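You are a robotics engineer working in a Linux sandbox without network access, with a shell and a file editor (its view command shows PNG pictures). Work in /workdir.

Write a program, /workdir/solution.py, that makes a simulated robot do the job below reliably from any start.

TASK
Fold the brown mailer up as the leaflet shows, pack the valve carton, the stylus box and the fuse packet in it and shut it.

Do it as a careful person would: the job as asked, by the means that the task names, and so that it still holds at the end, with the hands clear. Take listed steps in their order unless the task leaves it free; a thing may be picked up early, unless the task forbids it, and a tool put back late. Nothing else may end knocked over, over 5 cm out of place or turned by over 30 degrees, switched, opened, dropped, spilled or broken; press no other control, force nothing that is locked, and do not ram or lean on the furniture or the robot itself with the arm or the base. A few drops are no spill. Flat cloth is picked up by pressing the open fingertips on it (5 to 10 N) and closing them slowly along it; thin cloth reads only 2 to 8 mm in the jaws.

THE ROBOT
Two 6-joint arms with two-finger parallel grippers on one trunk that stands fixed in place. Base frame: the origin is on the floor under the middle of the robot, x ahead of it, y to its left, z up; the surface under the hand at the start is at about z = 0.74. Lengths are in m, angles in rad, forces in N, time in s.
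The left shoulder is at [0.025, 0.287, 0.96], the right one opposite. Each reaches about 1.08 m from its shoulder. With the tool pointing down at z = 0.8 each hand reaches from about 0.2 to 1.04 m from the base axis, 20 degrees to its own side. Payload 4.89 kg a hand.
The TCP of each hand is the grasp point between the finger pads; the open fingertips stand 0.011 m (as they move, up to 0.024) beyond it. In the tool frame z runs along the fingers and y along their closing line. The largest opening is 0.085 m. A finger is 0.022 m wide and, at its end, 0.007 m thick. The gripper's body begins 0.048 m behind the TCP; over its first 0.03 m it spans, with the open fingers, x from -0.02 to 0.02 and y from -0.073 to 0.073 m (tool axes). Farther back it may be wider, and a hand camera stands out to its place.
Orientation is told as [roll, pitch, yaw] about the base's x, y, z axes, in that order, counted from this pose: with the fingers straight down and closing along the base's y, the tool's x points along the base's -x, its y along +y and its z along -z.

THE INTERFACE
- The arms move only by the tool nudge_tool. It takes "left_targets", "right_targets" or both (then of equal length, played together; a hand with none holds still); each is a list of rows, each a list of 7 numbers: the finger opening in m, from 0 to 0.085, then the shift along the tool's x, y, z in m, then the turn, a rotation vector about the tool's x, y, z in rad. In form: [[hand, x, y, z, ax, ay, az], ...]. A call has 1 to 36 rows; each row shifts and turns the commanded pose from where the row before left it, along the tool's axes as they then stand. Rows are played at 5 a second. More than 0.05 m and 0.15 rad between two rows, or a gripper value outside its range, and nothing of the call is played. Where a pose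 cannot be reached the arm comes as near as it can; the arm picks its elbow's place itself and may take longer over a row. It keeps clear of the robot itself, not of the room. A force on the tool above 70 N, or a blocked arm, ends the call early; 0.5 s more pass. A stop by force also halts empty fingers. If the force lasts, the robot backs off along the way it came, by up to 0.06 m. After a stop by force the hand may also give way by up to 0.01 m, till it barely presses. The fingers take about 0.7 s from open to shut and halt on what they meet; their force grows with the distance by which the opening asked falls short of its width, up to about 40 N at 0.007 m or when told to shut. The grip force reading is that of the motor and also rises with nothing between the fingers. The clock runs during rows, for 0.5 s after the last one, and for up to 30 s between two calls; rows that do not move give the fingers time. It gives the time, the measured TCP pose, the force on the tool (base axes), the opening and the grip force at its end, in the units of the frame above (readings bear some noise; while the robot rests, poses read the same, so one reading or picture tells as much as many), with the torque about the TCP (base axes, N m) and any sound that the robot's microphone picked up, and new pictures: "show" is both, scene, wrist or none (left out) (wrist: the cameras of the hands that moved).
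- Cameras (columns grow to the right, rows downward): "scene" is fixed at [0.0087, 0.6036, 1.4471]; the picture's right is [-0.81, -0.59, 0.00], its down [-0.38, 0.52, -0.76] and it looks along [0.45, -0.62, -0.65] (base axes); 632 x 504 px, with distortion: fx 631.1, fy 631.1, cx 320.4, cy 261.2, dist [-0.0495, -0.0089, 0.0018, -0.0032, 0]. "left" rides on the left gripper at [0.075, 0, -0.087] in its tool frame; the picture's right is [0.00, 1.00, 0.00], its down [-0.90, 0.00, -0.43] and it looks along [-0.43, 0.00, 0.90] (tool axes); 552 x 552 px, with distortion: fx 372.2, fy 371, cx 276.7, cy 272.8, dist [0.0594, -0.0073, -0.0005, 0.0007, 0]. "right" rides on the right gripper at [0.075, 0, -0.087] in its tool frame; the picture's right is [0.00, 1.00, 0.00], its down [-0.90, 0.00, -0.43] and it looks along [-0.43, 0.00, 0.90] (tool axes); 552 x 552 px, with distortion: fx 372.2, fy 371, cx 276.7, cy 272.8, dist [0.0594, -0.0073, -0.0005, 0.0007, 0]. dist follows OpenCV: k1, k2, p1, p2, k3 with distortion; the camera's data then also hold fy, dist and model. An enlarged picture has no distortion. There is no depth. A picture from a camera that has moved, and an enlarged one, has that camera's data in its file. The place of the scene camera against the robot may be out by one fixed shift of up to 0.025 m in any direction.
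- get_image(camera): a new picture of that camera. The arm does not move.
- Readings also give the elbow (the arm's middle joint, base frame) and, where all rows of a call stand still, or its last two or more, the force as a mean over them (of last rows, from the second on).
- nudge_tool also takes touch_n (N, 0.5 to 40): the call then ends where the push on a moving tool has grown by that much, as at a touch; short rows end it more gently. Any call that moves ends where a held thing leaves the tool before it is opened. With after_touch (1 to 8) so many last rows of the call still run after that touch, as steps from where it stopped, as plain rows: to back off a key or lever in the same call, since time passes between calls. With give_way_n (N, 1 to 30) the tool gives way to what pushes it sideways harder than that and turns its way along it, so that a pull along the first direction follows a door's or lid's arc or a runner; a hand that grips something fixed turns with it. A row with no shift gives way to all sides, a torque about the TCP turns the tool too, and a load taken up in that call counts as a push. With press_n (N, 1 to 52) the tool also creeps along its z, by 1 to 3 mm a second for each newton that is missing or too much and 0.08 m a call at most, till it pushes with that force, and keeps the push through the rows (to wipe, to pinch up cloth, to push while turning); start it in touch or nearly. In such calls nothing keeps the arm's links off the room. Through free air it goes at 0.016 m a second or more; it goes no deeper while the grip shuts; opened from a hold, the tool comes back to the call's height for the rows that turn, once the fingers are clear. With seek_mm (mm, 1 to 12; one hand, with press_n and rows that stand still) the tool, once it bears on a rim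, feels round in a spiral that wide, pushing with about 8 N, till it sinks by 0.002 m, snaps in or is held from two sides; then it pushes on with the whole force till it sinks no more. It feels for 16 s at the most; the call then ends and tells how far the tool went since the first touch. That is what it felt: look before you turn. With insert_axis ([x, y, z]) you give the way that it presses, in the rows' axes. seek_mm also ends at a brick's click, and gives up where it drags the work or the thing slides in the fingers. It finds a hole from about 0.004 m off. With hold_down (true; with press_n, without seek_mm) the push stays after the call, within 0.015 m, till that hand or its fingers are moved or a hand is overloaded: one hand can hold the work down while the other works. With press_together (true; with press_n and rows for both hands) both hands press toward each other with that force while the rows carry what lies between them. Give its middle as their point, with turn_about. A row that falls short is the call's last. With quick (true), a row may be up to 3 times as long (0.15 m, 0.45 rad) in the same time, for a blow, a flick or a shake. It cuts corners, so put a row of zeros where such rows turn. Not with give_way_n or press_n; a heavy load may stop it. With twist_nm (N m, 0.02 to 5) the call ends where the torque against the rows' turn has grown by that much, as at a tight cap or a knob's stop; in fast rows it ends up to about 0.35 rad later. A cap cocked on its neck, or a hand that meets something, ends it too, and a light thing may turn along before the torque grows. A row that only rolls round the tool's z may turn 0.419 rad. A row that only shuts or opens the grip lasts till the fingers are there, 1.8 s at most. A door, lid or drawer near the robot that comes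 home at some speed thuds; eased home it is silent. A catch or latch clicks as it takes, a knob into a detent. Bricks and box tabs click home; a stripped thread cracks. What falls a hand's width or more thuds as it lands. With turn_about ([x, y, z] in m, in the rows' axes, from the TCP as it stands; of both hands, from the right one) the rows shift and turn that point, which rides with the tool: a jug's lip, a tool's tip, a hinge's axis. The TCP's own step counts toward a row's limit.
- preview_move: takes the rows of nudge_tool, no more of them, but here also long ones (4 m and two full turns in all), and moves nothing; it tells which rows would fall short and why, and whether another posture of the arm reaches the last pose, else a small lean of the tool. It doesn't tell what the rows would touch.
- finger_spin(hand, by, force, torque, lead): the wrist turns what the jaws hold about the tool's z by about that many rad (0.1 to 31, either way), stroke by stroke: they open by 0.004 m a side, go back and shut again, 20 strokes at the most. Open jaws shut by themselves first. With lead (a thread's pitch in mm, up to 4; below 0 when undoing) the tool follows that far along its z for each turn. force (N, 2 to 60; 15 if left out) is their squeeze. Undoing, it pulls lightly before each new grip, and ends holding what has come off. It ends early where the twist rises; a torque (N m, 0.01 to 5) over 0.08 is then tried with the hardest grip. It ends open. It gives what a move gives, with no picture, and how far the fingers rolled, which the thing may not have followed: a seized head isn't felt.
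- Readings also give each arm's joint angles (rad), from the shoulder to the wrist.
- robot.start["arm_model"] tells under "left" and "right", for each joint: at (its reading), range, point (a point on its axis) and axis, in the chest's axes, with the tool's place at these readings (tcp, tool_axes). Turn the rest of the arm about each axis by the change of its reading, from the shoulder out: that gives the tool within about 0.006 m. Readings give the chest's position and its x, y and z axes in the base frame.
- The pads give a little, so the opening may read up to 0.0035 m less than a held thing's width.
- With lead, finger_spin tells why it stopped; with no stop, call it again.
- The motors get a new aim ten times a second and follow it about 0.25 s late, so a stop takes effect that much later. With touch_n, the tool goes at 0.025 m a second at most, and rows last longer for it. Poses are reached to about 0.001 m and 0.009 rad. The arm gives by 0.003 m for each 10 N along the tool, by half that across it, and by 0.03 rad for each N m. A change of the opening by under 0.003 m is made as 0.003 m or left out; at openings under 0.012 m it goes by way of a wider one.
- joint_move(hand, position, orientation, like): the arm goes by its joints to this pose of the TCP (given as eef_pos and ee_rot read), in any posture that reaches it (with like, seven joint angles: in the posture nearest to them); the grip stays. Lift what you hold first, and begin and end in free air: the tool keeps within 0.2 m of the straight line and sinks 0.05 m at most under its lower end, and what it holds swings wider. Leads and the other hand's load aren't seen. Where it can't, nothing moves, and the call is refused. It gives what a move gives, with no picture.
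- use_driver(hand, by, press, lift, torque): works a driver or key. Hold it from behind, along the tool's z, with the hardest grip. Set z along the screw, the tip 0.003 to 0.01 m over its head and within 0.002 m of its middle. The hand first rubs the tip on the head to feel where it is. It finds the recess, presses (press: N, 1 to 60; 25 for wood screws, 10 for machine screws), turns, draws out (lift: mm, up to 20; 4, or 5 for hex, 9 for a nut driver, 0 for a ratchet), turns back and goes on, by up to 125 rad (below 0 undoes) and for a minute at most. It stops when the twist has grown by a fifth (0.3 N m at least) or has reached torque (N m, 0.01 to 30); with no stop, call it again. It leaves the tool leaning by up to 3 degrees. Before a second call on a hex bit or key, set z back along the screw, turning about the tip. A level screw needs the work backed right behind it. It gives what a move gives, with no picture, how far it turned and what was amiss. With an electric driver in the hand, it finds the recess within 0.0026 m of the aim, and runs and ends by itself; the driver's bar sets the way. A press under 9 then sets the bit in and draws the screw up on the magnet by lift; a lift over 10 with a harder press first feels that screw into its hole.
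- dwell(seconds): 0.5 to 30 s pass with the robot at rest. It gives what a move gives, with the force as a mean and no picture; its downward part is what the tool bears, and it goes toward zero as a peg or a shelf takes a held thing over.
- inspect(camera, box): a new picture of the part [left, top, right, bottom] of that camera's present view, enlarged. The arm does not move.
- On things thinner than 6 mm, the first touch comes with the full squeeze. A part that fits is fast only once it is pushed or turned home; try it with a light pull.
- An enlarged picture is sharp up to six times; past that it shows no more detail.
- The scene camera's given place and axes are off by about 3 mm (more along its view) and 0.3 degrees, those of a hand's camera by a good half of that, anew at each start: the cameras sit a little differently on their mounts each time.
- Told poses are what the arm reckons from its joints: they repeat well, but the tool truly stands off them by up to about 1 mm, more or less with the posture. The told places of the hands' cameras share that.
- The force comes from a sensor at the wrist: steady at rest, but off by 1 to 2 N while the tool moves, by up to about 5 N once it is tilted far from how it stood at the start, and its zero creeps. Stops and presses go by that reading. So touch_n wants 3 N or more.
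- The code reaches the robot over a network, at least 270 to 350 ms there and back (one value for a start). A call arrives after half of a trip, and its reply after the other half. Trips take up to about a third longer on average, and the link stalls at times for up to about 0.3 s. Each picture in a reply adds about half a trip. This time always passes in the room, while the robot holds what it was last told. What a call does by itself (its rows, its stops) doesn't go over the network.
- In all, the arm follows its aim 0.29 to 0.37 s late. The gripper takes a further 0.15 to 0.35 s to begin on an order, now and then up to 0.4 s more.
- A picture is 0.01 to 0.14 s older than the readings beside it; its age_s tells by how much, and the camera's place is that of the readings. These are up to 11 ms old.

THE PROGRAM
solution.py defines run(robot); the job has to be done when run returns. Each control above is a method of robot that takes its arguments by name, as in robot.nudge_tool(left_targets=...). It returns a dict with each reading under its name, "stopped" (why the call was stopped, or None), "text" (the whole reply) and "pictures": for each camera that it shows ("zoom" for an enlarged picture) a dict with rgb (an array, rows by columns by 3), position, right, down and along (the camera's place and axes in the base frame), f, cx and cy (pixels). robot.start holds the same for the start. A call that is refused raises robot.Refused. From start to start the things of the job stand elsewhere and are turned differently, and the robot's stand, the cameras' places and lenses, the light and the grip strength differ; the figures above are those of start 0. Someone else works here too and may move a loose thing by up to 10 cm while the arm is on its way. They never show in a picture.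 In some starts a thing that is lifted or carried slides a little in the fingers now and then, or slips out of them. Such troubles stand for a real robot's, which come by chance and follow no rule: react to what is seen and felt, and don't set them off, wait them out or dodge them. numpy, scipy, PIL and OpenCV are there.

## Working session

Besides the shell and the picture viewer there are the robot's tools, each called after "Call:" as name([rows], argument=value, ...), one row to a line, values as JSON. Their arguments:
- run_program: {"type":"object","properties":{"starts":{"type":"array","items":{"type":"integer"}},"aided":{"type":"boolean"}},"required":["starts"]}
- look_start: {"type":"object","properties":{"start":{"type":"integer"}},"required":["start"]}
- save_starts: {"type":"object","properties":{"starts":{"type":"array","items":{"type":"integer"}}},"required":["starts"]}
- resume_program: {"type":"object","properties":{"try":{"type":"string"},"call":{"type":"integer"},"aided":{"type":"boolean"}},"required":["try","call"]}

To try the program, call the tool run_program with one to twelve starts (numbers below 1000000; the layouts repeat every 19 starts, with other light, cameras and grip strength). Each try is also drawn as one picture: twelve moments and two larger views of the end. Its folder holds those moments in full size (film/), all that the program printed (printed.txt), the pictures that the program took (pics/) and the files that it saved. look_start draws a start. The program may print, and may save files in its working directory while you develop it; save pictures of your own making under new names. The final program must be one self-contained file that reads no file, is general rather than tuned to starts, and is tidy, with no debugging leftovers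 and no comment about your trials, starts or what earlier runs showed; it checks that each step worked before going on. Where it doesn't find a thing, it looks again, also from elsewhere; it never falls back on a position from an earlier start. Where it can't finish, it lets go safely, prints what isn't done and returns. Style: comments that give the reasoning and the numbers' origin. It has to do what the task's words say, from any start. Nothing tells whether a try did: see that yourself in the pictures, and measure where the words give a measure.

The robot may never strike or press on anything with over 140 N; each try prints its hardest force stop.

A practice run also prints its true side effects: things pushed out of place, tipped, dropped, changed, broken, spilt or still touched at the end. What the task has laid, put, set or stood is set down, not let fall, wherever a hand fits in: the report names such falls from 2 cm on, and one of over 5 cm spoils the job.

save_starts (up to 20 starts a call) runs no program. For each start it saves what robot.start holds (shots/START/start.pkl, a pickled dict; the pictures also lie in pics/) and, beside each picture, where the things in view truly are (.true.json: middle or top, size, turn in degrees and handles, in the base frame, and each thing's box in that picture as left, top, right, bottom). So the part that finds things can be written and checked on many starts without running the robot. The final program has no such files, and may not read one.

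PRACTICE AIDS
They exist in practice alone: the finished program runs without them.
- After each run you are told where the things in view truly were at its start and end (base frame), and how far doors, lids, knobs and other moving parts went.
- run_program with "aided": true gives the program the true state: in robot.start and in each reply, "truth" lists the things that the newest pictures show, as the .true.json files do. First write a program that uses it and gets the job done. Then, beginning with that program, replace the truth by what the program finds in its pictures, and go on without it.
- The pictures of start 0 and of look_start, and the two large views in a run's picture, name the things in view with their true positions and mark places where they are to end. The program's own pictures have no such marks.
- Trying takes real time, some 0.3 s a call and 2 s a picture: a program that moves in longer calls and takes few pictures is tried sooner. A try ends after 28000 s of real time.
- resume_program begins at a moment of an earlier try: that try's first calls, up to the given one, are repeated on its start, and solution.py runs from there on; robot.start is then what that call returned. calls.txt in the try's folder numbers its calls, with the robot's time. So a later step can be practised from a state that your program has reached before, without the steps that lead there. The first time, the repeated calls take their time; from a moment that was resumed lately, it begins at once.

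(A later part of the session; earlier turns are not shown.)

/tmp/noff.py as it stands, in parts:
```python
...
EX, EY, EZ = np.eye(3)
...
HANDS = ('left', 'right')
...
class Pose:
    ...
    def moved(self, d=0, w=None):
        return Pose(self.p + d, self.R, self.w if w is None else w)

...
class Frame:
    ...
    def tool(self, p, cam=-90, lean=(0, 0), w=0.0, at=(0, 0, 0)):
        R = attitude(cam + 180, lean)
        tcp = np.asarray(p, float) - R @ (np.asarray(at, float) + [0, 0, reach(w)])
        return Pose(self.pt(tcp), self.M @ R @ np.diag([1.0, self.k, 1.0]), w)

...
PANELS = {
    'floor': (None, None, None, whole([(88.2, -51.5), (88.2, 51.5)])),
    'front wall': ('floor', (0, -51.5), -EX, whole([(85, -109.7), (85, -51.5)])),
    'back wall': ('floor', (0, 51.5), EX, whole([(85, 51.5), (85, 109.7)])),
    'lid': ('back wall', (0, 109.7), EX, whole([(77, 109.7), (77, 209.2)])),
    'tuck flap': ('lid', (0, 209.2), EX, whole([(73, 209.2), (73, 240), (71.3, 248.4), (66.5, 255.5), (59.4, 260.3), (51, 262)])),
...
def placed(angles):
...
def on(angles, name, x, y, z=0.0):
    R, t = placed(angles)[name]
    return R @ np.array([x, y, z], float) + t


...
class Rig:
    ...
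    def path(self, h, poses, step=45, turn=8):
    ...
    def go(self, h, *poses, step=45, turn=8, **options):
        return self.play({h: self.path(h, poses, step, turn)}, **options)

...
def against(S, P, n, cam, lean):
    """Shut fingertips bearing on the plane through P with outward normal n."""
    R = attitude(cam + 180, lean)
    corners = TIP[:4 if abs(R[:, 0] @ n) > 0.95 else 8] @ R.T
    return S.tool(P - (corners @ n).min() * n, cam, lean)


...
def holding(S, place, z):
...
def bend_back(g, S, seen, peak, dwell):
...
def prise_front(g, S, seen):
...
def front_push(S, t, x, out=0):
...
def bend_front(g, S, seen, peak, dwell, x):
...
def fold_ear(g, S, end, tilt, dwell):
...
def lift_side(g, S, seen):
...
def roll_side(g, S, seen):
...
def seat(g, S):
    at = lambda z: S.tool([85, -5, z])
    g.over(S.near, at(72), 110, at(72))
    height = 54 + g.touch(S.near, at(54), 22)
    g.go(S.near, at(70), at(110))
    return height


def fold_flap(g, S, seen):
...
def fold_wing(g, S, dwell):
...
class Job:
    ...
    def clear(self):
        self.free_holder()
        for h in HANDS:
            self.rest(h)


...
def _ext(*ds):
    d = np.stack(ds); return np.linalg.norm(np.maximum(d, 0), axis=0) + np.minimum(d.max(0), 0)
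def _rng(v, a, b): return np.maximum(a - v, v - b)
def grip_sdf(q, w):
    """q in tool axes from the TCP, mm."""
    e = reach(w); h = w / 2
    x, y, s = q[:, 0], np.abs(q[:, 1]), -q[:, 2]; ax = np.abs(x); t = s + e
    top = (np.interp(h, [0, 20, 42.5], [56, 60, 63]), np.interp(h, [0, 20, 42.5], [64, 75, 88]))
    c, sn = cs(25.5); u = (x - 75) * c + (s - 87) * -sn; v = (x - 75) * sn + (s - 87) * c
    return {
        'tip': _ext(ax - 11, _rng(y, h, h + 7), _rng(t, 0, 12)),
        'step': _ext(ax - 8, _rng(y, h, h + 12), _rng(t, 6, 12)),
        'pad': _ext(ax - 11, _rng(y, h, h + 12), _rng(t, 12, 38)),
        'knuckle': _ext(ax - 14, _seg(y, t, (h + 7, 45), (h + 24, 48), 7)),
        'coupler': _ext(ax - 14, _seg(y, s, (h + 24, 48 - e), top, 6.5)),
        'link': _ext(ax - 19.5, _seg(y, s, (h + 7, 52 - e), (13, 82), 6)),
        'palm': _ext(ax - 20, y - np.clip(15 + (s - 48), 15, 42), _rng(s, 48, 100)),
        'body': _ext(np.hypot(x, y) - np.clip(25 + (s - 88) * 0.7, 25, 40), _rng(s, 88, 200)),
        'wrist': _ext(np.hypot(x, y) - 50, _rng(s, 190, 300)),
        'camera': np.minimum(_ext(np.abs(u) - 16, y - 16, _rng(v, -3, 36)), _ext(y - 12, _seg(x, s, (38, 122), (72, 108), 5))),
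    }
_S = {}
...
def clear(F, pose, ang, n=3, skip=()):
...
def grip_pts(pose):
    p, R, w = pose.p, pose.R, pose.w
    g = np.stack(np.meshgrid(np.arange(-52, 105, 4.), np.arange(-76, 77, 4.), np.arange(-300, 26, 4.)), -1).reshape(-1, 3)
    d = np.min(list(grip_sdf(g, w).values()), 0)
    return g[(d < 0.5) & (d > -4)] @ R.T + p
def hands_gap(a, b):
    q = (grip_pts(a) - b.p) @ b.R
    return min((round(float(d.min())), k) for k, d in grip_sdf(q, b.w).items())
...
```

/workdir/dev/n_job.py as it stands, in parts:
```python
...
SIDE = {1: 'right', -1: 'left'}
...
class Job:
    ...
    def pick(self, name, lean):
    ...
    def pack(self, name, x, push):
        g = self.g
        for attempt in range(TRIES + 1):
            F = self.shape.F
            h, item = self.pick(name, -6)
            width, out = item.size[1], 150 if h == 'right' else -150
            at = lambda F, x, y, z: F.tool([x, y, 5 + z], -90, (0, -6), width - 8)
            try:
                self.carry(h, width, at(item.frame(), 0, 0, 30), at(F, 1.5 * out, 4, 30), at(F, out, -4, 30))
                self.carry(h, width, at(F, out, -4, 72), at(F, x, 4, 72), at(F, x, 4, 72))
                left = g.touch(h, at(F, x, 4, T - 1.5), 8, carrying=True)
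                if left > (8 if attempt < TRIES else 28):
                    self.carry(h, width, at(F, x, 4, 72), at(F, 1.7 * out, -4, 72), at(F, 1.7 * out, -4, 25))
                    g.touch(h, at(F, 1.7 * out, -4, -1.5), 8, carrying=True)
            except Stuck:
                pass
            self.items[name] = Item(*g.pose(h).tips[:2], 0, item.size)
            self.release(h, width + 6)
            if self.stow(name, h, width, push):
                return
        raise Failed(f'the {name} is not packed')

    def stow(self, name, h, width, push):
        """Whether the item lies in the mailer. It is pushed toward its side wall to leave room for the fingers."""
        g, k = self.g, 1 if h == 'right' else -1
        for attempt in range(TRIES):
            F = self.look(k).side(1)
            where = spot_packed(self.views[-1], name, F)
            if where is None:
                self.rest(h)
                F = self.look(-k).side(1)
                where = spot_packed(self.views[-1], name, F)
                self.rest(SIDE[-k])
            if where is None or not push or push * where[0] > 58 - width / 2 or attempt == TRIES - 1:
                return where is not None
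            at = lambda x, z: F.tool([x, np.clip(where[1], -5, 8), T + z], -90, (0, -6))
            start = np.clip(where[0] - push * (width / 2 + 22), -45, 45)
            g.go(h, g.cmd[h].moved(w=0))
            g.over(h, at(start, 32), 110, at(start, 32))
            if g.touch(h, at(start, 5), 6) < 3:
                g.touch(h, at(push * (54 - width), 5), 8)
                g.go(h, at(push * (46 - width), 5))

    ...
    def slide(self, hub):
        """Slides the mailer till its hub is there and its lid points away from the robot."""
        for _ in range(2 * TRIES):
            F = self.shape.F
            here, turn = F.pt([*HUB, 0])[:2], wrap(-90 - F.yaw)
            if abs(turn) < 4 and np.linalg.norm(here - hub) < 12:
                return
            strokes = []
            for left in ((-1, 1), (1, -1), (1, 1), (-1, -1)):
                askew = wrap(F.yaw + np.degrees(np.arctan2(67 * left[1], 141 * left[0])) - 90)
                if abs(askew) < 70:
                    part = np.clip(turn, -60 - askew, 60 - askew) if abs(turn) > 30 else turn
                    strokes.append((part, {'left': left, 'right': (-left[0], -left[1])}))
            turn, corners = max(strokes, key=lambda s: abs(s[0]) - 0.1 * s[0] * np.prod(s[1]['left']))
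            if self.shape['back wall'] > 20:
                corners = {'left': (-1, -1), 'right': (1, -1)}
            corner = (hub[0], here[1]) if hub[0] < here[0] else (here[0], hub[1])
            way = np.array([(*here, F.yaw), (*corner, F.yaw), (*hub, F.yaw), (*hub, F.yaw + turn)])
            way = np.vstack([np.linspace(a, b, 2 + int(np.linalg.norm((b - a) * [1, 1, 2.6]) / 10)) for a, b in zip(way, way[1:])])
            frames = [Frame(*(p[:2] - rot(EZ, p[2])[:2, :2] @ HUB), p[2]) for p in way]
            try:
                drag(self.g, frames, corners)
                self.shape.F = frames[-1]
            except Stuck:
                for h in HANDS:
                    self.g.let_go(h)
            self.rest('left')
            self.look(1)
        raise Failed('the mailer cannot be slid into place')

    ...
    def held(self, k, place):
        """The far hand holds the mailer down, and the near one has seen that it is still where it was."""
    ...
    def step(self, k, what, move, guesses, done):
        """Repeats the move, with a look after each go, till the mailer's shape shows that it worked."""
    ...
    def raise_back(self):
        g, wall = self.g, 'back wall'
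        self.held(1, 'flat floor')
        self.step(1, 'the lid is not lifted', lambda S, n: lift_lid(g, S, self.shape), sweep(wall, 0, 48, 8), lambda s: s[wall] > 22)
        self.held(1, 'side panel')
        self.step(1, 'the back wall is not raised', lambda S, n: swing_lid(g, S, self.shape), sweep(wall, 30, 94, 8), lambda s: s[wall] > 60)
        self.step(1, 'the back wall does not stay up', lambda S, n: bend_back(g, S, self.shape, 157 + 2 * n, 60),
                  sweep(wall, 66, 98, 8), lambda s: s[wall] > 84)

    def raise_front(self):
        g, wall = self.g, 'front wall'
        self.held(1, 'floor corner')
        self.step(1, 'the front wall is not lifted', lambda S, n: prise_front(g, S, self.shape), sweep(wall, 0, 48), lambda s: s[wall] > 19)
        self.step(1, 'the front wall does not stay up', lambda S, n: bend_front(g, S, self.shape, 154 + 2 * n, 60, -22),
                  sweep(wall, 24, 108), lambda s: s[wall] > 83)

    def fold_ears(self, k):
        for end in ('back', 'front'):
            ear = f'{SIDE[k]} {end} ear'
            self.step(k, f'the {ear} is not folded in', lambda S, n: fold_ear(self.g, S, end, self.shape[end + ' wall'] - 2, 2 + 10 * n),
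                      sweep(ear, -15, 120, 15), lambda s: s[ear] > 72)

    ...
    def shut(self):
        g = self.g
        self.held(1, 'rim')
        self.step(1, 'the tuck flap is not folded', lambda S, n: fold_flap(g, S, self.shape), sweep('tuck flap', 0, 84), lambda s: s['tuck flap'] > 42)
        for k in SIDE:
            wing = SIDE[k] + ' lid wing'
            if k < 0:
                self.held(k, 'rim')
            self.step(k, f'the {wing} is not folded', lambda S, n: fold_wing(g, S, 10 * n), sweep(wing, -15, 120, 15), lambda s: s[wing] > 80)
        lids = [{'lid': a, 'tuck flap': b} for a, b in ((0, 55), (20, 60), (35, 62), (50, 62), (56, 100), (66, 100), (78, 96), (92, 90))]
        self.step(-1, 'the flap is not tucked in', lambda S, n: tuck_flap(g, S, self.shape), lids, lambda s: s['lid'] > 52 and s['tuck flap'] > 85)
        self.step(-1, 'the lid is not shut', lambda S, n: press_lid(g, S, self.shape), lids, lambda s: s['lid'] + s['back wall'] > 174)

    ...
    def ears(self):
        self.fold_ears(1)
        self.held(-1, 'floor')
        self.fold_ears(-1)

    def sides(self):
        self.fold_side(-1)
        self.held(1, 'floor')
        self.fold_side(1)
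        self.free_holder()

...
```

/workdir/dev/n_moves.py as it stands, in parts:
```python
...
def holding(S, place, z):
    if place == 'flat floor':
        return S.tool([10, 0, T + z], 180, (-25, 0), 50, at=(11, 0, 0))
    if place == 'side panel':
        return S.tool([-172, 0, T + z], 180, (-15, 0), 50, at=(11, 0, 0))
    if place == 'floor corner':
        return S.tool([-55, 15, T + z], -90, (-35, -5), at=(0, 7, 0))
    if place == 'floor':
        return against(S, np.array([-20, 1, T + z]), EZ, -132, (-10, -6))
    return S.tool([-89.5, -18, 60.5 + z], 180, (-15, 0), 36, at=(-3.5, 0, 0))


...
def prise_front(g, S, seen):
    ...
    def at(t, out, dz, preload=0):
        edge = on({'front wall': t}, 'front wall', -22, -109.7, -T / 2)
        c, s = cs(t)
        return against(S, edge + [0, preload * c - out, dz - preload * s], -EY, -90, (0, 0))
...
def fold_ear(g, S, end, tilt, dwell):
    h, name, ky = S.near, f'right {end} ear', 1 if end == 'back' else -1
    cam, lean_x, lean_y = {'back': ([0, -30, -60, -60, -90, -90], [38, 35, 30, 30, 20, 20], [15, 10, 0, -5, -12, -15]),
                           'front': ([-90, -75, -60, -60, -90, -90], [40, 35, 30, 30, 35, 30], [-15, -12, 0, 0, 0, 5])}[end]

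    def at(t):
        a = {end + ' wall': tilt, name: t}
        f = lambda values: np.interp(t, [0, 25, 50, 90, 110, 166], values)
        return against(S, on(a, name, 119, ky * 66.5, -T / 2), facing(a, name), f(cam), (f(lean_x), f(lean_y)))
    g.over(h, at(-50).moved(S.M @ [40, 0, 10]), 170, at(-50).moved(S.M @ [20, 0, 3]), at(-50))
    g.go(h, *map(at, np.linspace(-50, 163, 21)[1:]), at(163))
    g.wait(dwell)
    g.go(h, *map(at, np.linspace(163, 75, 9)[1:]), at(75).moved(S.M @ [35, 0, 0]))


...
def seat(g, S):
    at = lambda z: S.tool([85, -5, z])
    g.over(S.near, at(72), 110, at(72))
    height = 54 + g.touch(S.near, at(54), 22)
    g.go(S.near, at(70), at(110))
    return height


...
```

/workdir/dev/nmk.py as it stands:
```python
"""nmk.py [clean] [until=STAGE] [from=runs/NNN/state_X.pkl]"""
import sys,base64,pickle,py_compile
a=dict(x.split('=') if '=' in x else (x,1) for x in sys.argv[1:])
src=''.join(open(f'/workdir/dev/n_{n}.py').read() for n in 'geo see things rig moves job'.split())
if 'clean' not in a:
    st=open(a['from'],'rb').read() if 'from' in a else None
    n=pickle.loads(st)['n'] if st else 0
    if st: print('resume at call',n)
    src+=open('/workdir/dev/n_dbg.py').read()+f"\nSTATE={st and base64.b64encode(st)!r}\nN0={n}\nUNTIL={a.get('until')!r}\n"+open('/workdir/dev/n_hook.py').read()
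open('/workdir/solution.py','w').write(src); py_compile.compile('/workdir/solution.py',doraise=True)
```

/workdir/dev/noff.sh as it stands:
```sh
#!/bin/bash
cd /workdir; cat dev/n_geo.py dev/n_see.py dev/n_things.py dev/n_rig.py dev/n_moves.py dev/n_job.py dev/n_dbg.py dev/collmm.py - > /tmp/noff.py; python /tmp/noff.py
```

View /tmp/a.png

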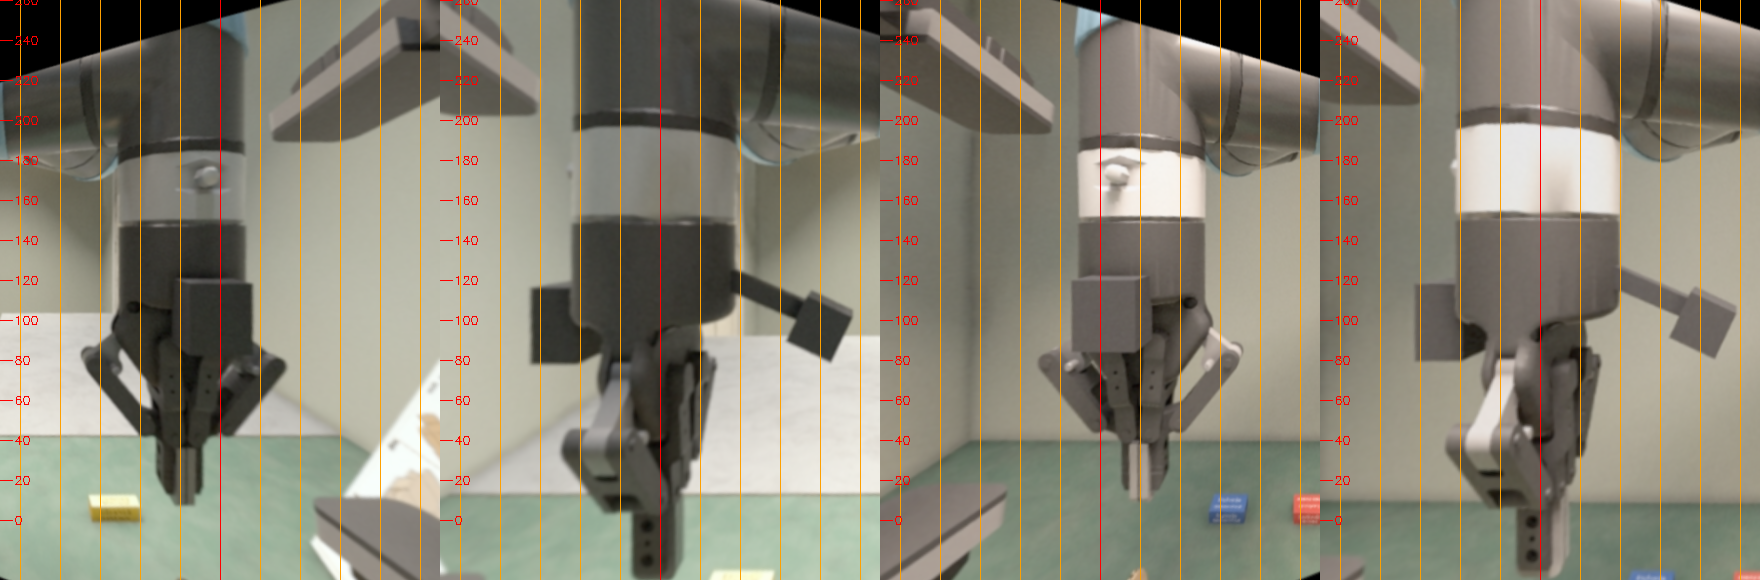

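```bash
cd /workdir; python - <<'E'
s=open('dev/collmm.py').read()
s=s.replace("        'wrist':","        'plug': _ext(_rng(x, -59, -25), y - 17, _rng(s, 81, 121)),\n        'wrist':").replace("np.arange(-52, 105, 4.)","np.arange(-64, 105, 4.)")
s+='''
class Fake(Rig):
    def __init__(self, S):
        self.cmd = {h: S.tool([300 * (1 if h == S.near else -1), -50, 300]) for h in HANDS}; self.trail = {h: [] for h in HANDS}; self.last = {}
    def play(self, paths, **k):
        for h, p in paths.items(): self.trail[h] += p; self.cmd[h] = p[-1]
    def touch(self, h, pose, *a, **k):
        self.go(h, pose.moved(EZ * 5.3), step=10); return 5.3
    def wait(self, s): pass
def worst(S, poses, ang, parts=('plug',), skip=()):
    out = {}
    pl = placed(ang)
    for i, pose in enumerate(poses):
        for k in PANELS:
            if k in skip: continue
            q = ((_S[k] @ pl[k][0].T + pl[k][1]) @ S.M.T + S.o - pose.p) @ pose.R
            for part, d in grip_sdf(q, pose.w).items():
                if part in parts: out[k] = min(out.get(k, (99,)), (round(float(d.min()) - T / 2, 1), part, i, len(poses)))
    return sorted((v, k) for k, v in out.items() if v[0] < 14)
'''
open('dev/collmm.py','w').write(s)
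E
dev/noff.sh <<'E'
S=Frame(466,-3,-89)
def chk(name,f,ang,skip=()):
    g=Fake(S); f(g); print(name, worst(S,g.trail['right']+g.trail['left'],ang,skip=skip))
b={'back wall':89}
for place in ('floor corner','floor','rim'):
    print(place, worst(S,[holding(S,place,z) for z in range(0,80,8)],{**b,'front wall':90*(place!='floor corner')}))
print('rim w', worst(S,[holding(S,'rim',z) for z in range(0,80,8)],{**b,'left lid wing':92}))
chk('prise',lambda g:prise_front(g,S,{'front wall':0}),b)
chk('bend_front',lambda g:bend_front(g,S,{'front wall':25},154,0,-22),b)
w={**b,'front wall':87}
chk('ear b',lambda g:fold_ear(g,S,'back',86,0),w)
chk('ear f',lambda g:fold_ear(g,S,'front',86,0),w)
chk('lift',lambda g:lift_side(g,S,{}),w)
chk('roll',lambda g:roll_side(g,S,{}),w)
chk('seat',lambda g:seat(g,S),w)
chk('bend_back2',lambda g:bend_back(g,S,{'back wall':80},96,0),w)
chk('flap',lambda g:fold_flap(g,S,{'back wall':88,'lid':0,'tuck flap':0}),w)
chk('wing',lambda g:fold_wing(g,S,0),{**w,'tuck flap':53})
for x in (-27,22): print('pack',worst(S,[S.tool([x,4,z],-90,(0,-6),30) for z in range(6,90,8)],w))
E
```

```text
floor corner [((-12.2, 'plug', 0, 10), 'left lid wing')]
floor [((7.5, 'plug', 0, 10), 'lid'), ((8.2, 'plug', 5, 10), 'tuck flap')]
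rim []
rim w []
prise []
bend_front []
ear b [((-7.7, 'plug', 46, 60), 'right lid wing'), ((0.0, 'plug', 46, 60), 'lid'), ((12.5, 'plug', 46, 60), 'tuck flap')]
ear f [((8.1, 'plug', 34, 51), 'right lid wing')]
lift []
roll [((7.5, 'plug', 43, 69), 'right lid wing'), ((8.0, 'plug', 42, 69), 'lid'), ((8.1, 'plug', 40, 69), 'tuck flap')]
seat [((-1.0, 'plug', 11, 14), 'tuck flap'), ((4.2, 'plug', 11, 14), 'lid'), ((10.1, 'plug', 11, 14), 'right lid wing')]
bend_back2 []
flap []
wing []
pack [((0.6, 'plug', 0, 11), 'lid'), ((1.4, 'plug', 5, 11), 'tuck flap')]
pack [((0.6, 'plug', 0, 11), 'lid'), ((1.4, 'plug', 5, 11), 'tuck flap')]
```

```bash
cd /workdir; time dev/noff.sh <<'E'
import itertools
S=Frame(466,-3,-89)
b={'back wall':90,'left back ear':-12,'right back ear':-12}
def pts(ang,names): 
    pl=placed(ang); return np.vstack([(_S[k]@pl[k][0].T+pl[k][1])[::2] for k in names])@S.M.T+S.o
back=pts(b,['back wall','lid','left lid wing','left back ear','tuck flap'])
front=np.vstack([pts({'front wall':t},['front wall','left front ear']) for t in (110,125,140,150,158)])
near=np.vstack([grip_pts(front_push(S,t,-22))[::3] for t in (60,90,120,140,158)])
def gap(P,pose): return min((round(float(d.min()),1),k) for k,d in grip_sdf((P-pose.p)@pose.R,pose.w).items())
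res=[]
for x,y,cam,lx,ly in itertools.product((-55,-65,-75),(15,20,26),(-90,-105,-120),(-35,-45),(-5,-10,-15)):
    f=lambda z: against(S,np.array([x,y,T+z]),EZ,cam,(lx,ly))
    g=[min(gap(back,f(z)) for z in (0,25,50,75)),gap(front,f(0)),gap(near,f(0))]
    res.append((min(v[0] for v in g),(x,y,cam,lx,ly),g))
for r in sorted(res)[::-1][:14]: print(r)
f=lambda z: holding(S,'floor corner',z); print([min(gap(back,f(z)) for z in (0,25,50,75)),gap(front,f(0)),gap(near,f(0))])
E
```

```text
(9.4, (-75, 26, -90, -45, -5), [(9.4, 'link'), (11.0, 'pad'), (37.7, 'coupler')])
(8.0, (-75, 26, -90, -45, -10), [(13.1, 'link'), (8.0, 'link'), (35.9, 'coupler')])
(5.4, (-75, 26, -105, -45, -5), [(5.4, 'plug'), (8.6, 'pad'), (38.6, 'coupler')])
(5.4, (-75, 26, -105, -45, -15), [(5.6, 'plug'), (5.4, 'link'), (34.7, 'coupler')])
(5.1, (-75, 26, -105, -45, -10), [(5.1, 'plug'), (7.4, 'pad'), (36.5, 'coupler')])
(5.0, (-75, 26, -90, -45, -15), [(14.3, 'tip'), (5.0, 'link'), (35.5, 'coupler')])
(5.0, (-75, 20, -90, -45, -5), [(12.7, 'plug'), (5.0, 'pad'), (36.5, 'coupler')])
(4.2, (-75, 26, -120, -45, -15), [(6.9, 'plug'), (4.2, 'pad'), (35.5, 'coupler')])
(4.0, (-65, 26, -90, -45, -10), [(4.0, 'plug'), (5.2, 'link'), (26.2, 'coupler')])
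(3.5, (-75, 20, -90, -45, -10), [(14.3, 'plug'), (3.5, 'pad'), (36.0, 'coupler')])
(3.1, (-65, 20, -90, -45, -5), [(3.1, 'plug'), (4.4, 'link'), (26.8, 'coupler')])
(2.7, (-65, 26, -90, -45, -5), [(2.7, 'plug'), (8.5, 'link'), (28.4, 'coupler')])
(2.7, (-75, 20, -105, -45, -5), [(4.4, 'plug'), (2.7, 'pad'), (37.4, 'coupler')])
(2.1, (-65, 20, -90, -45, -10), [(4.6, 'plug'), (2.1, 'knuckle'), (26.3, 'coupler')])
[(-12.5, 'plug'), (-1.1, 'link'), (-1.8, 'coupler')]
real	0m1.609s
user	0m1.366s
sys	0m0.127s
```

```bash
cd /workdir; time dev/noff.sh <<'E'
S=Frame(466,-3,-89)
H=holding(S,'floor',0)
for x in (22,35,50,65):
  for lean in (0,10):
    out=[]
    for t in (0,30,55):
        edge = on({'front wall': t}, 'front wall', x, -109.7, -T / 2)
        out.append(hands_gap(against(S, edge+[0,5,0], -EY, -90, (lean, 0)),H))
    print(x,lean,out)
H=holding(S,'side panel',0)
print([hands_gap(front_push(S,t,-22),H) for t in (30,60,90,120,158)])
print([hands_gap(front_push(S,t,-35),H) for t in (30,60,90,120,158)])
b={'back wall':90,'left back ear':-12}
for t in (60,90,120,158): print(t,clear(S,H,{**b,'front wall':t},4), clear(S,front_push(S,t,-22),{**b,'front wall':t},4))
for z in (20,40,70): print(clear(S,holding(S,'side panel',z),{**b,'front wall':25},3))
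for z in (0,20,40,70): print(clear(S,holding(S,'floor',z),{**b,'front wall':88},4))
E
```

```text
22 0 [(11, 'coupler'), (21, 'wrist'), (10, 'wrist')]
22 10 [(21, 'coupler'), (35, 'palm'), (20, 'coupler')]
35 0 [(17, 'coupler'), (30, 'wrist'), (20, 'coupler')]
35 10 [(29, 'coupler'), (36, 'coupler'), (23, 'coupler')]
50 0 [(26, 'coupler'), (36, 'coupler'), (24, 'coupler')]
50 10 [(40, 'coupler'), (40, 'coupler'), (32, 'coupler')]
65 0 [(36, 'coupler'), (39, 'coupler'), (33, 'coupler')]
65 10 [(47, 'coupler'), (46, 'coupler'), (42, 'coupler')]
[(124, 'coupler'), (105, 'plug'), (90, 'plug'), (79, 'plug'), (73, 'plug')]
[(112, 'coupler'), (97, 'plug'), (79, 'plug'), (67, 'plug'), (60, 'plug')]
60 [(0.3, 'left inner wall', 'tip'), (3.1, 'table', 'tip'), (4.8, 'left wall top', 'tip'), (6.9, 'left outer wall', 'tip')] [(-0.3, 'front wall', 'pad'), (32.0, 'table', 'tip'), (42.9, 'floor', 'tip'), (48.2, 'left front ear', 'step')]
90 [(0.3, 'left inner wall', 'tip'), (3.1, 'table', 'tip'), (4.8, 'left wall top', 'tip'), (6.9, 'left outer wall', 'tip')] [(0.0, 'front wall', 'tip'), (44.2, 'floor', 'tip'), (44.5, 'table', 'tip'), (52.0, 'left front ear', 'step')]
120 [(0.3, 'left inner wall', 'tip'), (3.1, 'table', 'tip'), (4.8, 'left wall top', 'tip'), (6.9, 'left outer wall', 'tip')] [(0.6, 'front wall', 'tip'), (38.5, 'lid', 'plug'), (38.9, 'tuck flap', 'plug'), (41.6, 'floor', 'tip')]
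158 [(0.3, 'left inner wall', 'tip'), (3.1, 'table', 'tip'), (4.8, 'left wall top', 'tip'), (6.9, 'left outer wall', 'tip')] [(0.9, 'front wall', 'tip'), (11.3, 'lid', 'plug'), (13.7, 'tuck flap', 'plug'), (19.1, 'floor', 'tip')]
[(20.0, 'left inner wall', 'tip'), (22.8, 'table', 'tip'), (24.1, 'left wall top', 'tip')]
[(31.5, 'left lid wing', 'link'), (34.8, 'left back ear', 'tip'), (40.0, 'left inner wall', 'tip')]
[(31.2, 'left lid wing', 'knuckle'), (49.2, 'left back ear', 'tip'), (66.0, 'tuck flap', 'plug')]
[(0.2, 'floor', 'tip'), (3.3, 'table', 'tip'), (5.5, 'lid', 'plug'), (7.5, 'left lid wing', 'coupler')]
[(5.5, 'lid', 'plug'), (7.4, 'left lid wing', 'coupler'), (7.5, 'tuck flap', 'plug'), (19.8, 'front wall', 'knuckle')]
[(5.4, 'lid', 'plug'), (5.4, 'tuck flap', 'plug'), (7.4, 'left lid wing', 'coupler'), (32.1, 'front wall', 'knuckle')]
[(5.6, 'tuck flap', 'plug'), (6.1, 'lid', 'coupler'), (9.2, 'left lid wing', 'coupler'), (40.2, 'back wall', 'tip')]
real	0m1.749s
user	0m1.641s
sys	0m0.232s
```

```bash
cd /workdir; python - <<'E'
import sys; sys.path.insert(0,'/workdir/dev'); from ed import sub
sub('moves', """    if place == 'floor corner':
        return S.tool([-55, 15, T + z], -90, (-35, -5), at=(0, 7, 0))
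""", "")
sub('moves', "'front wall', -22, -109.7, -T / 2)", "'front wall', 35, -109.7, -T / 2)")
sub('moves', "[15, 10, 0, -5, -12, -15]", "[15, 10, 0, -5, -12, -19]")
sub('moves', "at = lambda z: S.tool([85, -5, z])", "at = lambda z: S.tool([85, -5, z], -90, (0, -6))")
sub('job', """        self.held(1, 'floor corner')
""", """        self.held(1, 'floor')
""")
sub('job', """        self.step(1, 'the front wall does not stay up', lambda S, n: bend_front(g, S, self.shape, 154""", """        self.held(1, 'side panel')
        self.step(1, 'the front wall does not stay up', lambda S, n: bend_front(g, S, self.shape, 154""")
sub('job', """        self.fold_ears(1)
        self.held(-1, 'floor')
        self.fold_ears(-1)
""", """        for k in SIDE:
            self.held(k, 'floor')
            self.fold_ears(k)
""")
sub('job', "if abs(askew) < 70:", "if abs(askew) < 75:")
sub('job', "np.clip(turn, -60 - askew, 60 - askew)", "np.clip(turn, -66 - askew, 66 - askew)")
s=open('dev/n_job.py').read().replace("self.pick(name, -6)","self.pick(name, -9)").replace("-90, (0, -6), width - 8)","-90, (0, -9), width - 8)").replace("T + z], -90, (0, -6))","T + z], -90, (0, -9))")
open('dev/n_job.py','w').write(s)
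E
python dev/nmk.py from=runs/045_start21/state_raise_front.pkl
```

```text
resume at call 94
```

Call:
resume_program(try="045_start21", call=94, aided=true)

```text
start 21: the program ran to its end; ended at 443 s after 36 calls; force stops 0; side effects: none; picture: runs/048_start21/film.png
truly, at the start (base frame, m): brown mailer middle [0.479, -0.013, 0.741], turned -82.0 degrees; valve carton middle [0.555, 0.313, 0.752], turned 87.0 degrees; brown mailer inside top [0.483, -0.012, 0.743], turned -82.0 degrees; stylus box middle [0.491, -0.282, 0.749], turned 95.0 degrees; fuse packet middle [0.405, -0.304, 0.748], turned -68.0 degrees; brown mailer left back ear middle [0.542, 0.105, 0.741], turned to 0.0 degrees (shut 90.0, open 0.0); brown mailer left lid wing middle [0.623, 0.108, 0.741], turned to 0.0 degrees (shut 90.0, open 0.0); brown mailer right inner wall middle [0.506, -0.192, 0.741], turned to -0.0 degrees (shut 90.0, open 0.0); brown mailer left outer wall middle [0.462, 0.103, 0.741], turned to -0.0 degrees (shut 90.0, open 0.0); brown mailer left wall top middle [0.457, 0.135, 0.741], turned to -0.0 degrees (shut 90.0, open 0.0); brown mailer left inner wall middle [0.453, 0.166, 0.741], turned to -0.0 degrees (shut 90.0, open 0.0); brown mailer back wall middle [0.559, -0.001, 0.741], turned to -0.0 degrees (shut 90.0, open 0.0); brown mailer right wall top middle [0.501, -0.161, 0.741], turned to -0.0 degrees (shut 90.0, open 0.0); brown mailer lid middle [0.637, 0.011, 0.741], turned to -0.0 degrees (shut 90.0, open 0.0); brown mailer left front ear middle [0.385, 0.082, 0.741], turned to -0.0 degrees (shut 90.0, open 0.0); brown mailer right back ear middle [0.573, -0.107, 0.741], turned to 0.0 degrees (shut 90.0, open 0.0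)
truly, at the end (base frame, m): brown mailer middle [0.47, -0.002, 0.741], turned -85.0 degrees; valve carton middle [0.555, 0.391, 0.752], turned 0.0 degrees; brown mailer inside top [0.474, -0.001, 0.743], turned -85.0 degrees; stylus box middle [0.526, -0.39, 0.749], turned 179.0 degrees; fuse packet middle [0.405, -0.39, 0.748], turned -1.0 degrees; brown mailer left lid wing middle [0.52, 0.101, 0.85], turned to 0.0 degrees (shut 90.0, open 0.0); brown mailer right lid wing middle [0.537, -0.094, 0.85], turned to 1.3 degrees (shut 90.0, open 0.0); brown mailer right inner wall middle [0.487, -0.182, 0.742], turned to 0.0 degrees (shut 90.0, open 0.0); brown mailer tuck flap middle [0.533, 0.004, 0.924], turned to 0.3 degrees (shut 90.0, open 0.0); brown mailer left inner wall middle [0.454, 0.179, 0.742], turned to 0.6 degrees (shut 90.0, open 0.0); brown mailer right wall top middle [0.484, -0.151, 0.742], turned to 0.1 degrees (shut 90.0, open 0.0); brown mailer left wall top middle [0.457, 0.147, 0.742], turned to -0.8 degrees (shut 90.0, open 0.0); brown mailer right back ear middle [0.538, -0.103, 0.769], turned to -13.2 degrees (shut 90.0, open 0.0); brown mailer left back ear middle [0.519, 0.11, 0.769], turned to -13.2 degrees (shut 90.0, open 0.0); brown mailer right outer wall middle [0.481, -0.119, 0.742], turned to 0.4 degrees (shut 90.0, open 0.0); brown mailer right front ear middle [0.401, -0.116, 0.742], turned to 0.1 degrees (shut 90.0, open 0.0)
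truly, parts that move: brown mailer left back ear turns from 90 (shut) to 0 (open) degrees: 0 at the start, -27.8 to 0 on the way, -13.2 at the end; brown mailer left lid wing turns from 90 (shut) to 0 (open) degrees: 0 at the start, 0 to 0 on the way, 0 at the end; brown mailer right inner wall turns from 90 (shut) to 0 (open) degrees: -0 at the start, -0 to 0.1 on the way, 0 at the end; brown mailer left outer wall turns from 90 (shut) to 0 (open) degrees: -0 at the start, -0.3 to 0.8 on the way, 0.6 at the end; brown mailer left wall top turns from 90 (shut) to 0 (open) degrees: -0 at the start, -1.1 to -0 on the way, -0.8 at the end; brown mailer left inner wall turns from 90 (shut) to 0 (open) degrees: -0 at the start, -0 to 1.3 on the way, 0.6 at the end; brown mailer back wall turns from 90 (shut) to 0 (open) degrees: -0 at the start, -0 to 148.2 on the way, 86.1 at the end; brown mailer right wall top turns from 90 (shut) to 0 (open) degrees: -0 at the start, -0 to 0.1 on the way, 0.1 at the end
Not done: 126 the front wall is not lifted
```

```bash
cd /workdir; cat runs/048_start21/log.txt; sed -n 1,22p runs/048_start21/trace.txt; sed -n 158,200p dev/lib.py
```

```text
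[94] == raise_front t=348 [466.  -3. -89.]
[95]             r err +0.5,+1.5,+0.3 313/27
[97] -           r err +0.7,+1.6,+0.3 251/24 tuck=6(0)
[102] land        r err +1.0,+1.8,+0.4 235/46
[110] prise_front r err +0.8,+1.7,+0.3 241/41 f=1(0) moved -0,3,1
[118] prise_front r err +0.9,+1.6,+0.2 240/42 f=2(0) moved -0,2,1
[126] prise_front r err +0.9,+1.8,+0.3 235/41 f=2(1) moved -0,2,1
[126] FAILED the front wall is not lifted
[95]  r [154 -16 356] F[1 0 2] w85 Lbe=-13 b=88 |+0.5,+1.3,+0.3
[96] - l [-24  -2 106] F[0 1 1] w0 Lbe=-13 Rbe=-13 b=88 |+0.6,+1.5,+0.3
[97] - r [154 -16 356] F[1 0 2] w85 Lbe=-13 Rbe=-13 b=88 |+0.6,+1.5,+0.3
[98] land l [-24  -1  97] F[1 0 0] w0 Lbe=-13 Rbe=-13 b=88 |+0.7,+1.6,+0.3
[99] land l [-24  -2  28] F[-1 -1  3] w0 Lbe=-13 Rbe=-13 b=88 |+0.7,+1.6,+0.3
[100] land l [-24  -2  28] F[0 0 1] w0 Lbe=-13 Rbe=-13 b=88 |+0.7,+1.6,+0.3
[101] land l [-24  -2  27] F[-5 -6 34] w0 Lbe=-13 Rbe=-13 b=88 |+0.7,+1.6,+0.3
[102] land r [154 -16 356] F[1 0 2] w85 Lbe=-13 Rbe=-13 b=88 |+0.6,+1.6,+0.3
[103] prise_front r [ 109 -119  173] F[0 0 1] w0 Lbe=-13 Rbe=-13 b=88 |+0.9,+1.6,+0.3
[104] prise_front r [  33 -126   51] F[0 1 2] w0 Lbe=-13 Rbe=-13 b=88 |+0.9,+1.6,+0.3
[105] prise_front r [  33 -126   25] F[0 0 1] w0 Lbe=-13 Rbe=-13 b=88 |+0.9,+1.5,+0.3
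[106] prise_front r [  35 -120   24] F[  1 -13   6] w0 Lbe=-13 Rbe=-13 b=88 |+1.0,-0.4,-0.5
[107] prise_front r [ 35 -93  67] F[0 0 1] w0 Lbe=-13 Rbe=-13 b=87 |+1.0,-1.7,-1.1
[108] prise_front r [  34 -137   78] F[0 0 1] w0 Lbe=-13 Rbe=-13 b=87 |+1.0,-1.7,-1.1
[109] prise_front r [ 110 -120  134] F[0 0 0] w0 Lbe=-13 Rbe=-13 b=87 |+1.0,-1.7,-1.1
[110] prise_front r [153 -16 357] F[0 0 2] w85 Lbe=-13 Rbe=-13 b=87 |+1.0,-1.7,-1.1
[111] prise_front r [ 110 -120  174] F[0 0 1] w0 Lbe=-13 Rbe=-13 b=87 |+0.8,+1.7,+0.3
[112] prise_front r [  35 -127   51] F[0 0 1] w0 Lbe=-13 Rbe=-13 b=87 |+0.6,+1.7,+0.4
[113] prise_front r [  34 -128   24] F[0 0 1] w0 Lbe=-13 Rbe=-13 b=87 |+0.6,+1.7,+0.4
[114] prise_front r [  36 -121   25] F[  0 -17   8] w0 Lbe=-13 Rbe=-13 b=87 |+0.7,+0.8,-0.2
[115] prise_front r [ 35 -93  66] F[0 0 0] w0 Lbe=-13 Rbe=-13 b=87 |+0.9,-0.9,-1.1
[116] prise_front r [  35 -136   78] F[0 1 1] w0 Lbe=-13 Rbe=-13 b=87 |+0.9,-0.8,-1.1

def front_wall(g, peak=152, secs=30):
    S, ang = state(g); h = S.near
    hold(g, S.far, lambda z: S.tool([-55, 15, z], -90, (-35, -5), at=(0, 7, 0)), 100)
    edge = lambda t: on({'front wall': t}, 'front wall', -22, -109.7, -T / 2)
    g.play({h: g.over(h, S.tool([170, -100, 150], -90), 150)})
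    prise(g, S, h, edge, -EY, -90, 55, 80)
    S, ang = state(g)
    push = lambda t, out=0: front_push(S, t, out)
    t = 22
    g.go(h, push(t, 20).moved(EZ * 30), push(t, 20), push(t, 0))
    g.go(h, *[push(u) for u in np.arange(t, peak, 6)], push(peak), push(peak)); repf(g, f'F{peak}', h, 'f Rfe Lfe')
    wait(g, secs)
    g.go(h, *[push(u) for u in np.arange(peak, 70, -7)], push(70, 30), push(70, 30).moved(EZ * 60), show='both'); rep(g, 'rest')


def ear(g, S, end, tilt=84, peak=165, secs=10):
    h = S.near
    name, wall = f'right {end} ear', f'{end} wall'
    ky = 1 if end == 'back' else -1
    knots = [0, 25, 50, 90, 110, 166]
    cam, lx, ly = {'back': ([0, -30, -60, -60, -90, -90], [38, 35, 30, 30, 20, 20], [15, 10, 0, -5, -12, -15]),
                   'front': ([-90, -75, -60, -60, -90, -90], [40, 35, 30, 30, 35, 30], [-15, -12, 0, 0, 0, 5])}[end]
    def at(phi):
        a = {wall: tilt, name: phi}
        R, _ = placed(a)[name]
        f = lambda v: np.interp(phi, knots, v)
        return against(S, on(a, name, 85 + 34, ky * (51.5 + 15), -T / 2), -R[:, 2], f(cam), (f(lx), f(ly)))
    a = at(-50)
    g.play({h: g.over(h, a.moved(S.M @ [40, 0, 10]), 100) + [a.moved(S.M @ [20, 0, 3]), a]})
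    last = -50
    for to in (50, peak):
        g.go(h, *[at(u) for u in np.linspace(last, to, 11)[1:]], at(to)); repf(g, f'{end}{to}', h, 'b f Rbe Rfe Lbe Lfe Rw Lw'); last = to
    wait(g, secs)
    g.go(h, *[at(u) for u in np.linspace(peak, 75, 9)[1:]], at(75).moved(S.M @ [35, 0, 0]), show='wrist'); rep(g, 'rest')


def side_lift(g, S):
    h = S.near; sd = 'RL'[S.k < 0]; only = f'{sd}out {sd}top {sd}in'
    def at(x, z, lean=0, up=0):
        return S.tool([x, 0, z], 0, (lean, 0), 0, at=(-11, 0, -up))
    dz = find_table(g, h, lambda z: at(219, z), 100)
    p = at(209, dz)
```

```bash
cd /workdir; grep -n "def prise" -A22 dev/lib.py; grep -n "def find_table" -A12 dev/lib.py; grep -n "def hold" -A14 dev/lib.py
```

```text
45:def prise(g, S, h, edge, n, cam, to, z=150, preload=5.0, hinge=None):
46-    """edge(deg): the edge's underside at this angle. n: outward normal."""
47-    n = np.array(n, float)
48-    def at(t, out, dz, pre=0):
49-        E = edge(t)
50-        c, s = cs(t)
51-        return against(S, E + n * out + EZ * dz - pre * (n * c + EZ * s), n, cam, (0, 0))
52-    dz = find_table(g, h, lambda z: at(0, 7, z), z)
53-    p = at(0, 0, dz, preload)
54-    g.go(h, at(0, 6, dz), p, p, step=4)
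55-    f0 = g.force(h) @ S.M @ n
56-    g.play({h: [at(t, 0, dz, preload + t / 30) for t in np.linspace(0, to, 9)[1:]]})
57-    f1 = g.force(h) @ S.M
58-    rep(g, f'prise dz {dz:.1f} F {f0:.1f} {np.round(f1, 1)}')
59-    g.go(h, at(to, 10, dz + 10), at(to, 40, dz + 5), step=10)
60-    rep(g, 'rest')
61-
62-
63-def back_wall(g):
64-    S, ang = state(g); h = S.near
65-    hold(g, S.far, lambda z: S.tool([10, 0, z], 180, (-25, 0), 50, at=(11, 0, 0)))
66-    def side(t, out, dz=0):
67-        E = on({'back wall': t, 'lid': min(10, t * 0.7)}, 'lid', 73, 222, -T / 2)
29:def find_table(g, h, at, z):
30-    a = at(8)
31-    g.play({h: g.over(h, a, z) + [a] * 2})
32-    g.go(h, at(-5), touch_n=4, step=2)
33-    return g.pose(h).p[2] - at(0).p[2] - 0.3
34-
35-
36-def drag(g, h, F, to, grab=(0, 0), z=120):
37-    at = lambda F, z: F.tool([*grab, z], -90, (0, 0), 70)
38-    g.play({h: g.over(h, at(F, 12), z) + [at(F, 8), at(F, 4)]})
39-    g.press(h, 20, -EZ, rows=4)
40-    dz = g.cmd[h].p[2] - at(F, 0).p[2]
41-    g.press(h, 20, -EZ, path=g.path(h, [at(to, dz)], 12, 4))
18:def hold(g, h, pose_at, z=150):
19-    g.play({h: g.over(h, pose_at(14), z) + [pose_at(10), pose_at(7), pose_at(4)]})
20-    g.press(h, 35, -EZ, rows=6, hold_down=True)
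21-
22-
23-def against(S, P, n, cam, lean):
24-    """Shut fingertips bearing on the plane through P with outward normal n."""
25-    V = TIP @ attitude(cam + 180, lean).T
26-    return S.tool(P - (V[:4 if abs(attitude(cam + 180, lean)[:, 0] @ n) > 0.95 else 8] @ n).min() * n, cam, lean)
27-
28-
29-def find_table(g, h, at, z):
30-    a = at(8)
31-    g.play({h: g.over(h, a, z) + [a] * 2})
32-    g.go(h, at(-5), touch_n=4, step=2)
--
109:def hold_panel(g, S):
110-    hold(g, S.far, lambda z: S.tool([-172, 0, z], 180, (-15, 0), 50, at=(11, 0, 0)), 100)
111-
112-
113:def hold_floor(g, S):
114-    hold(g, S.far, lambda z: against(S, np.array([-20, 1, z]), EZ, -132, (-10, -6)), 110)
115-
116-
117:def hold_rim(g, S):
118-    hold(g, S.far, lambda z: S.tool([-89.5, -18, z + 58], 180, (-15, 0), 36, at=(-3.5, 0, 0)), 130)
119-
120-
121-def seat(g, S):
122-    h = S.near
123-    at = lambda z: S.tool([85, -5, z], -90)
124-    g.play({h: g.over(h, at(70), 90) + [at(70)] * 2})
125-    g.go(h, at(54), step=2, touch_n=22); repf(g, f'seat {S.inv(g.pose(h).tips)[2]:.1f}', h, 'Rtop Ltop')
126-    g.go(h, at(70), at(110))
127-
128-
129-def wall_push(S, end, t, out=0):
130-    ky = 1 if end == 'back' else -1
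131-    name = end + ' wall'
```

```bash
cd /workdir; grep -h "prise" runs/0[23]*/printed.txt | cut -c1-220 | tail -20; cat runs/037*/printed.txt | cut -c1-200 | head -30
```

```text
[8] prise dz -0.4 F 10.3 11.3: Rlidw=7 b=9 lid=13
[23] prise dz -0.2 F 10.4 -0.0: b=68 f=10 | d -0.3,1.4,-0.1
[27] prise dz -0.2 F 10.9 [  3.3 -14.1  10.2]: b=65 f=51 | d -5.7,19.8,-3.5
[6] prise dz -0.1 F 8.6 [ 5.3 -1.7  6.9]: Rbe=84 Rin=59 Rtop=8 b=58 f=62
[23] prise dz -0.1 F 13.4 [ 0.  -7.2  3.3]: Lbe=-16 Rbe=-16 b=85 f=55 | d -1.1,1.9,-1.0
[2] start: b=68
SHORT left 13 3 []
dragged [497.  -4. 740.] -85.7
SHORT right 9 12 []
[12] peak 157 b=143 Rbe=-10 Lbe=-10 F [-3.8  9.6 17.6] w 0 | d -5.2,15.2,-5.7
[15] rest: Lbe=-16 Rbe=-16
SHORT left 13 16 []
[23] prise dz -0.1 F 13.4 [ 0.  -7.2  3.3]: Lbe=-16 Rbe=-16 b=85 f=55 | d -1.1,1.9,-1.0
[24] rest: Lbe=-16 Rbe=-16 b=85 f=24
[26] F154 f=148 Rfe=-28 Lfe=-28 F [ -0.7 -13.1   8.3] w 0
[29] rest: Lbe=-15 Lfe=-22 Rbe=-15 Rfe=-22 b=85 f=90 | d -0.1,1.1,0.3
[31] back50 b=84 f=90 Rbe=48 Rfe=-22 Lbe=-15 Lfe=-22 F [-1.7  1.6 -1.4] w 0
[32] back100 b=84 f=90 Rbe=97 Rfe=-22 Lbe=-15 Lfe=-22 F [-0.8  0.6 -0.2] w 0
[33] back165 b=79 f=90 Rbe=162 Rfe=-22 Lbe=-15 Lfe=-22 F [-1.5 -0.9  0.3] w 0
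[35] rest: Lbe=-15 Lfe=-22 Rbe=97 Rfe=-22 b=79 f=90
[37] front50 b=79 f=90 Rbe=97 Rfe=44 Lbe=-15 Lfe=-22 F [-0.9 -1.2 -1.4] w 0 | d -0.8,0.6,0.1
[38] front100 b=79 f=90 Rbe=97 Rfe=98 Lbe=-15 Lfe=-22 F [-0.7 -0.4 -0.3] w 0
[39] front165 b=79 f=81 Rbe=97 Rfe=162 Lbe=-15 Lfe=-22 F [-0.6  1.5 -0.7] w 0
[41] rest: Lbe=-15 Lfe=-22 Rbe=97 Rfe=97 b=79 f=81
```

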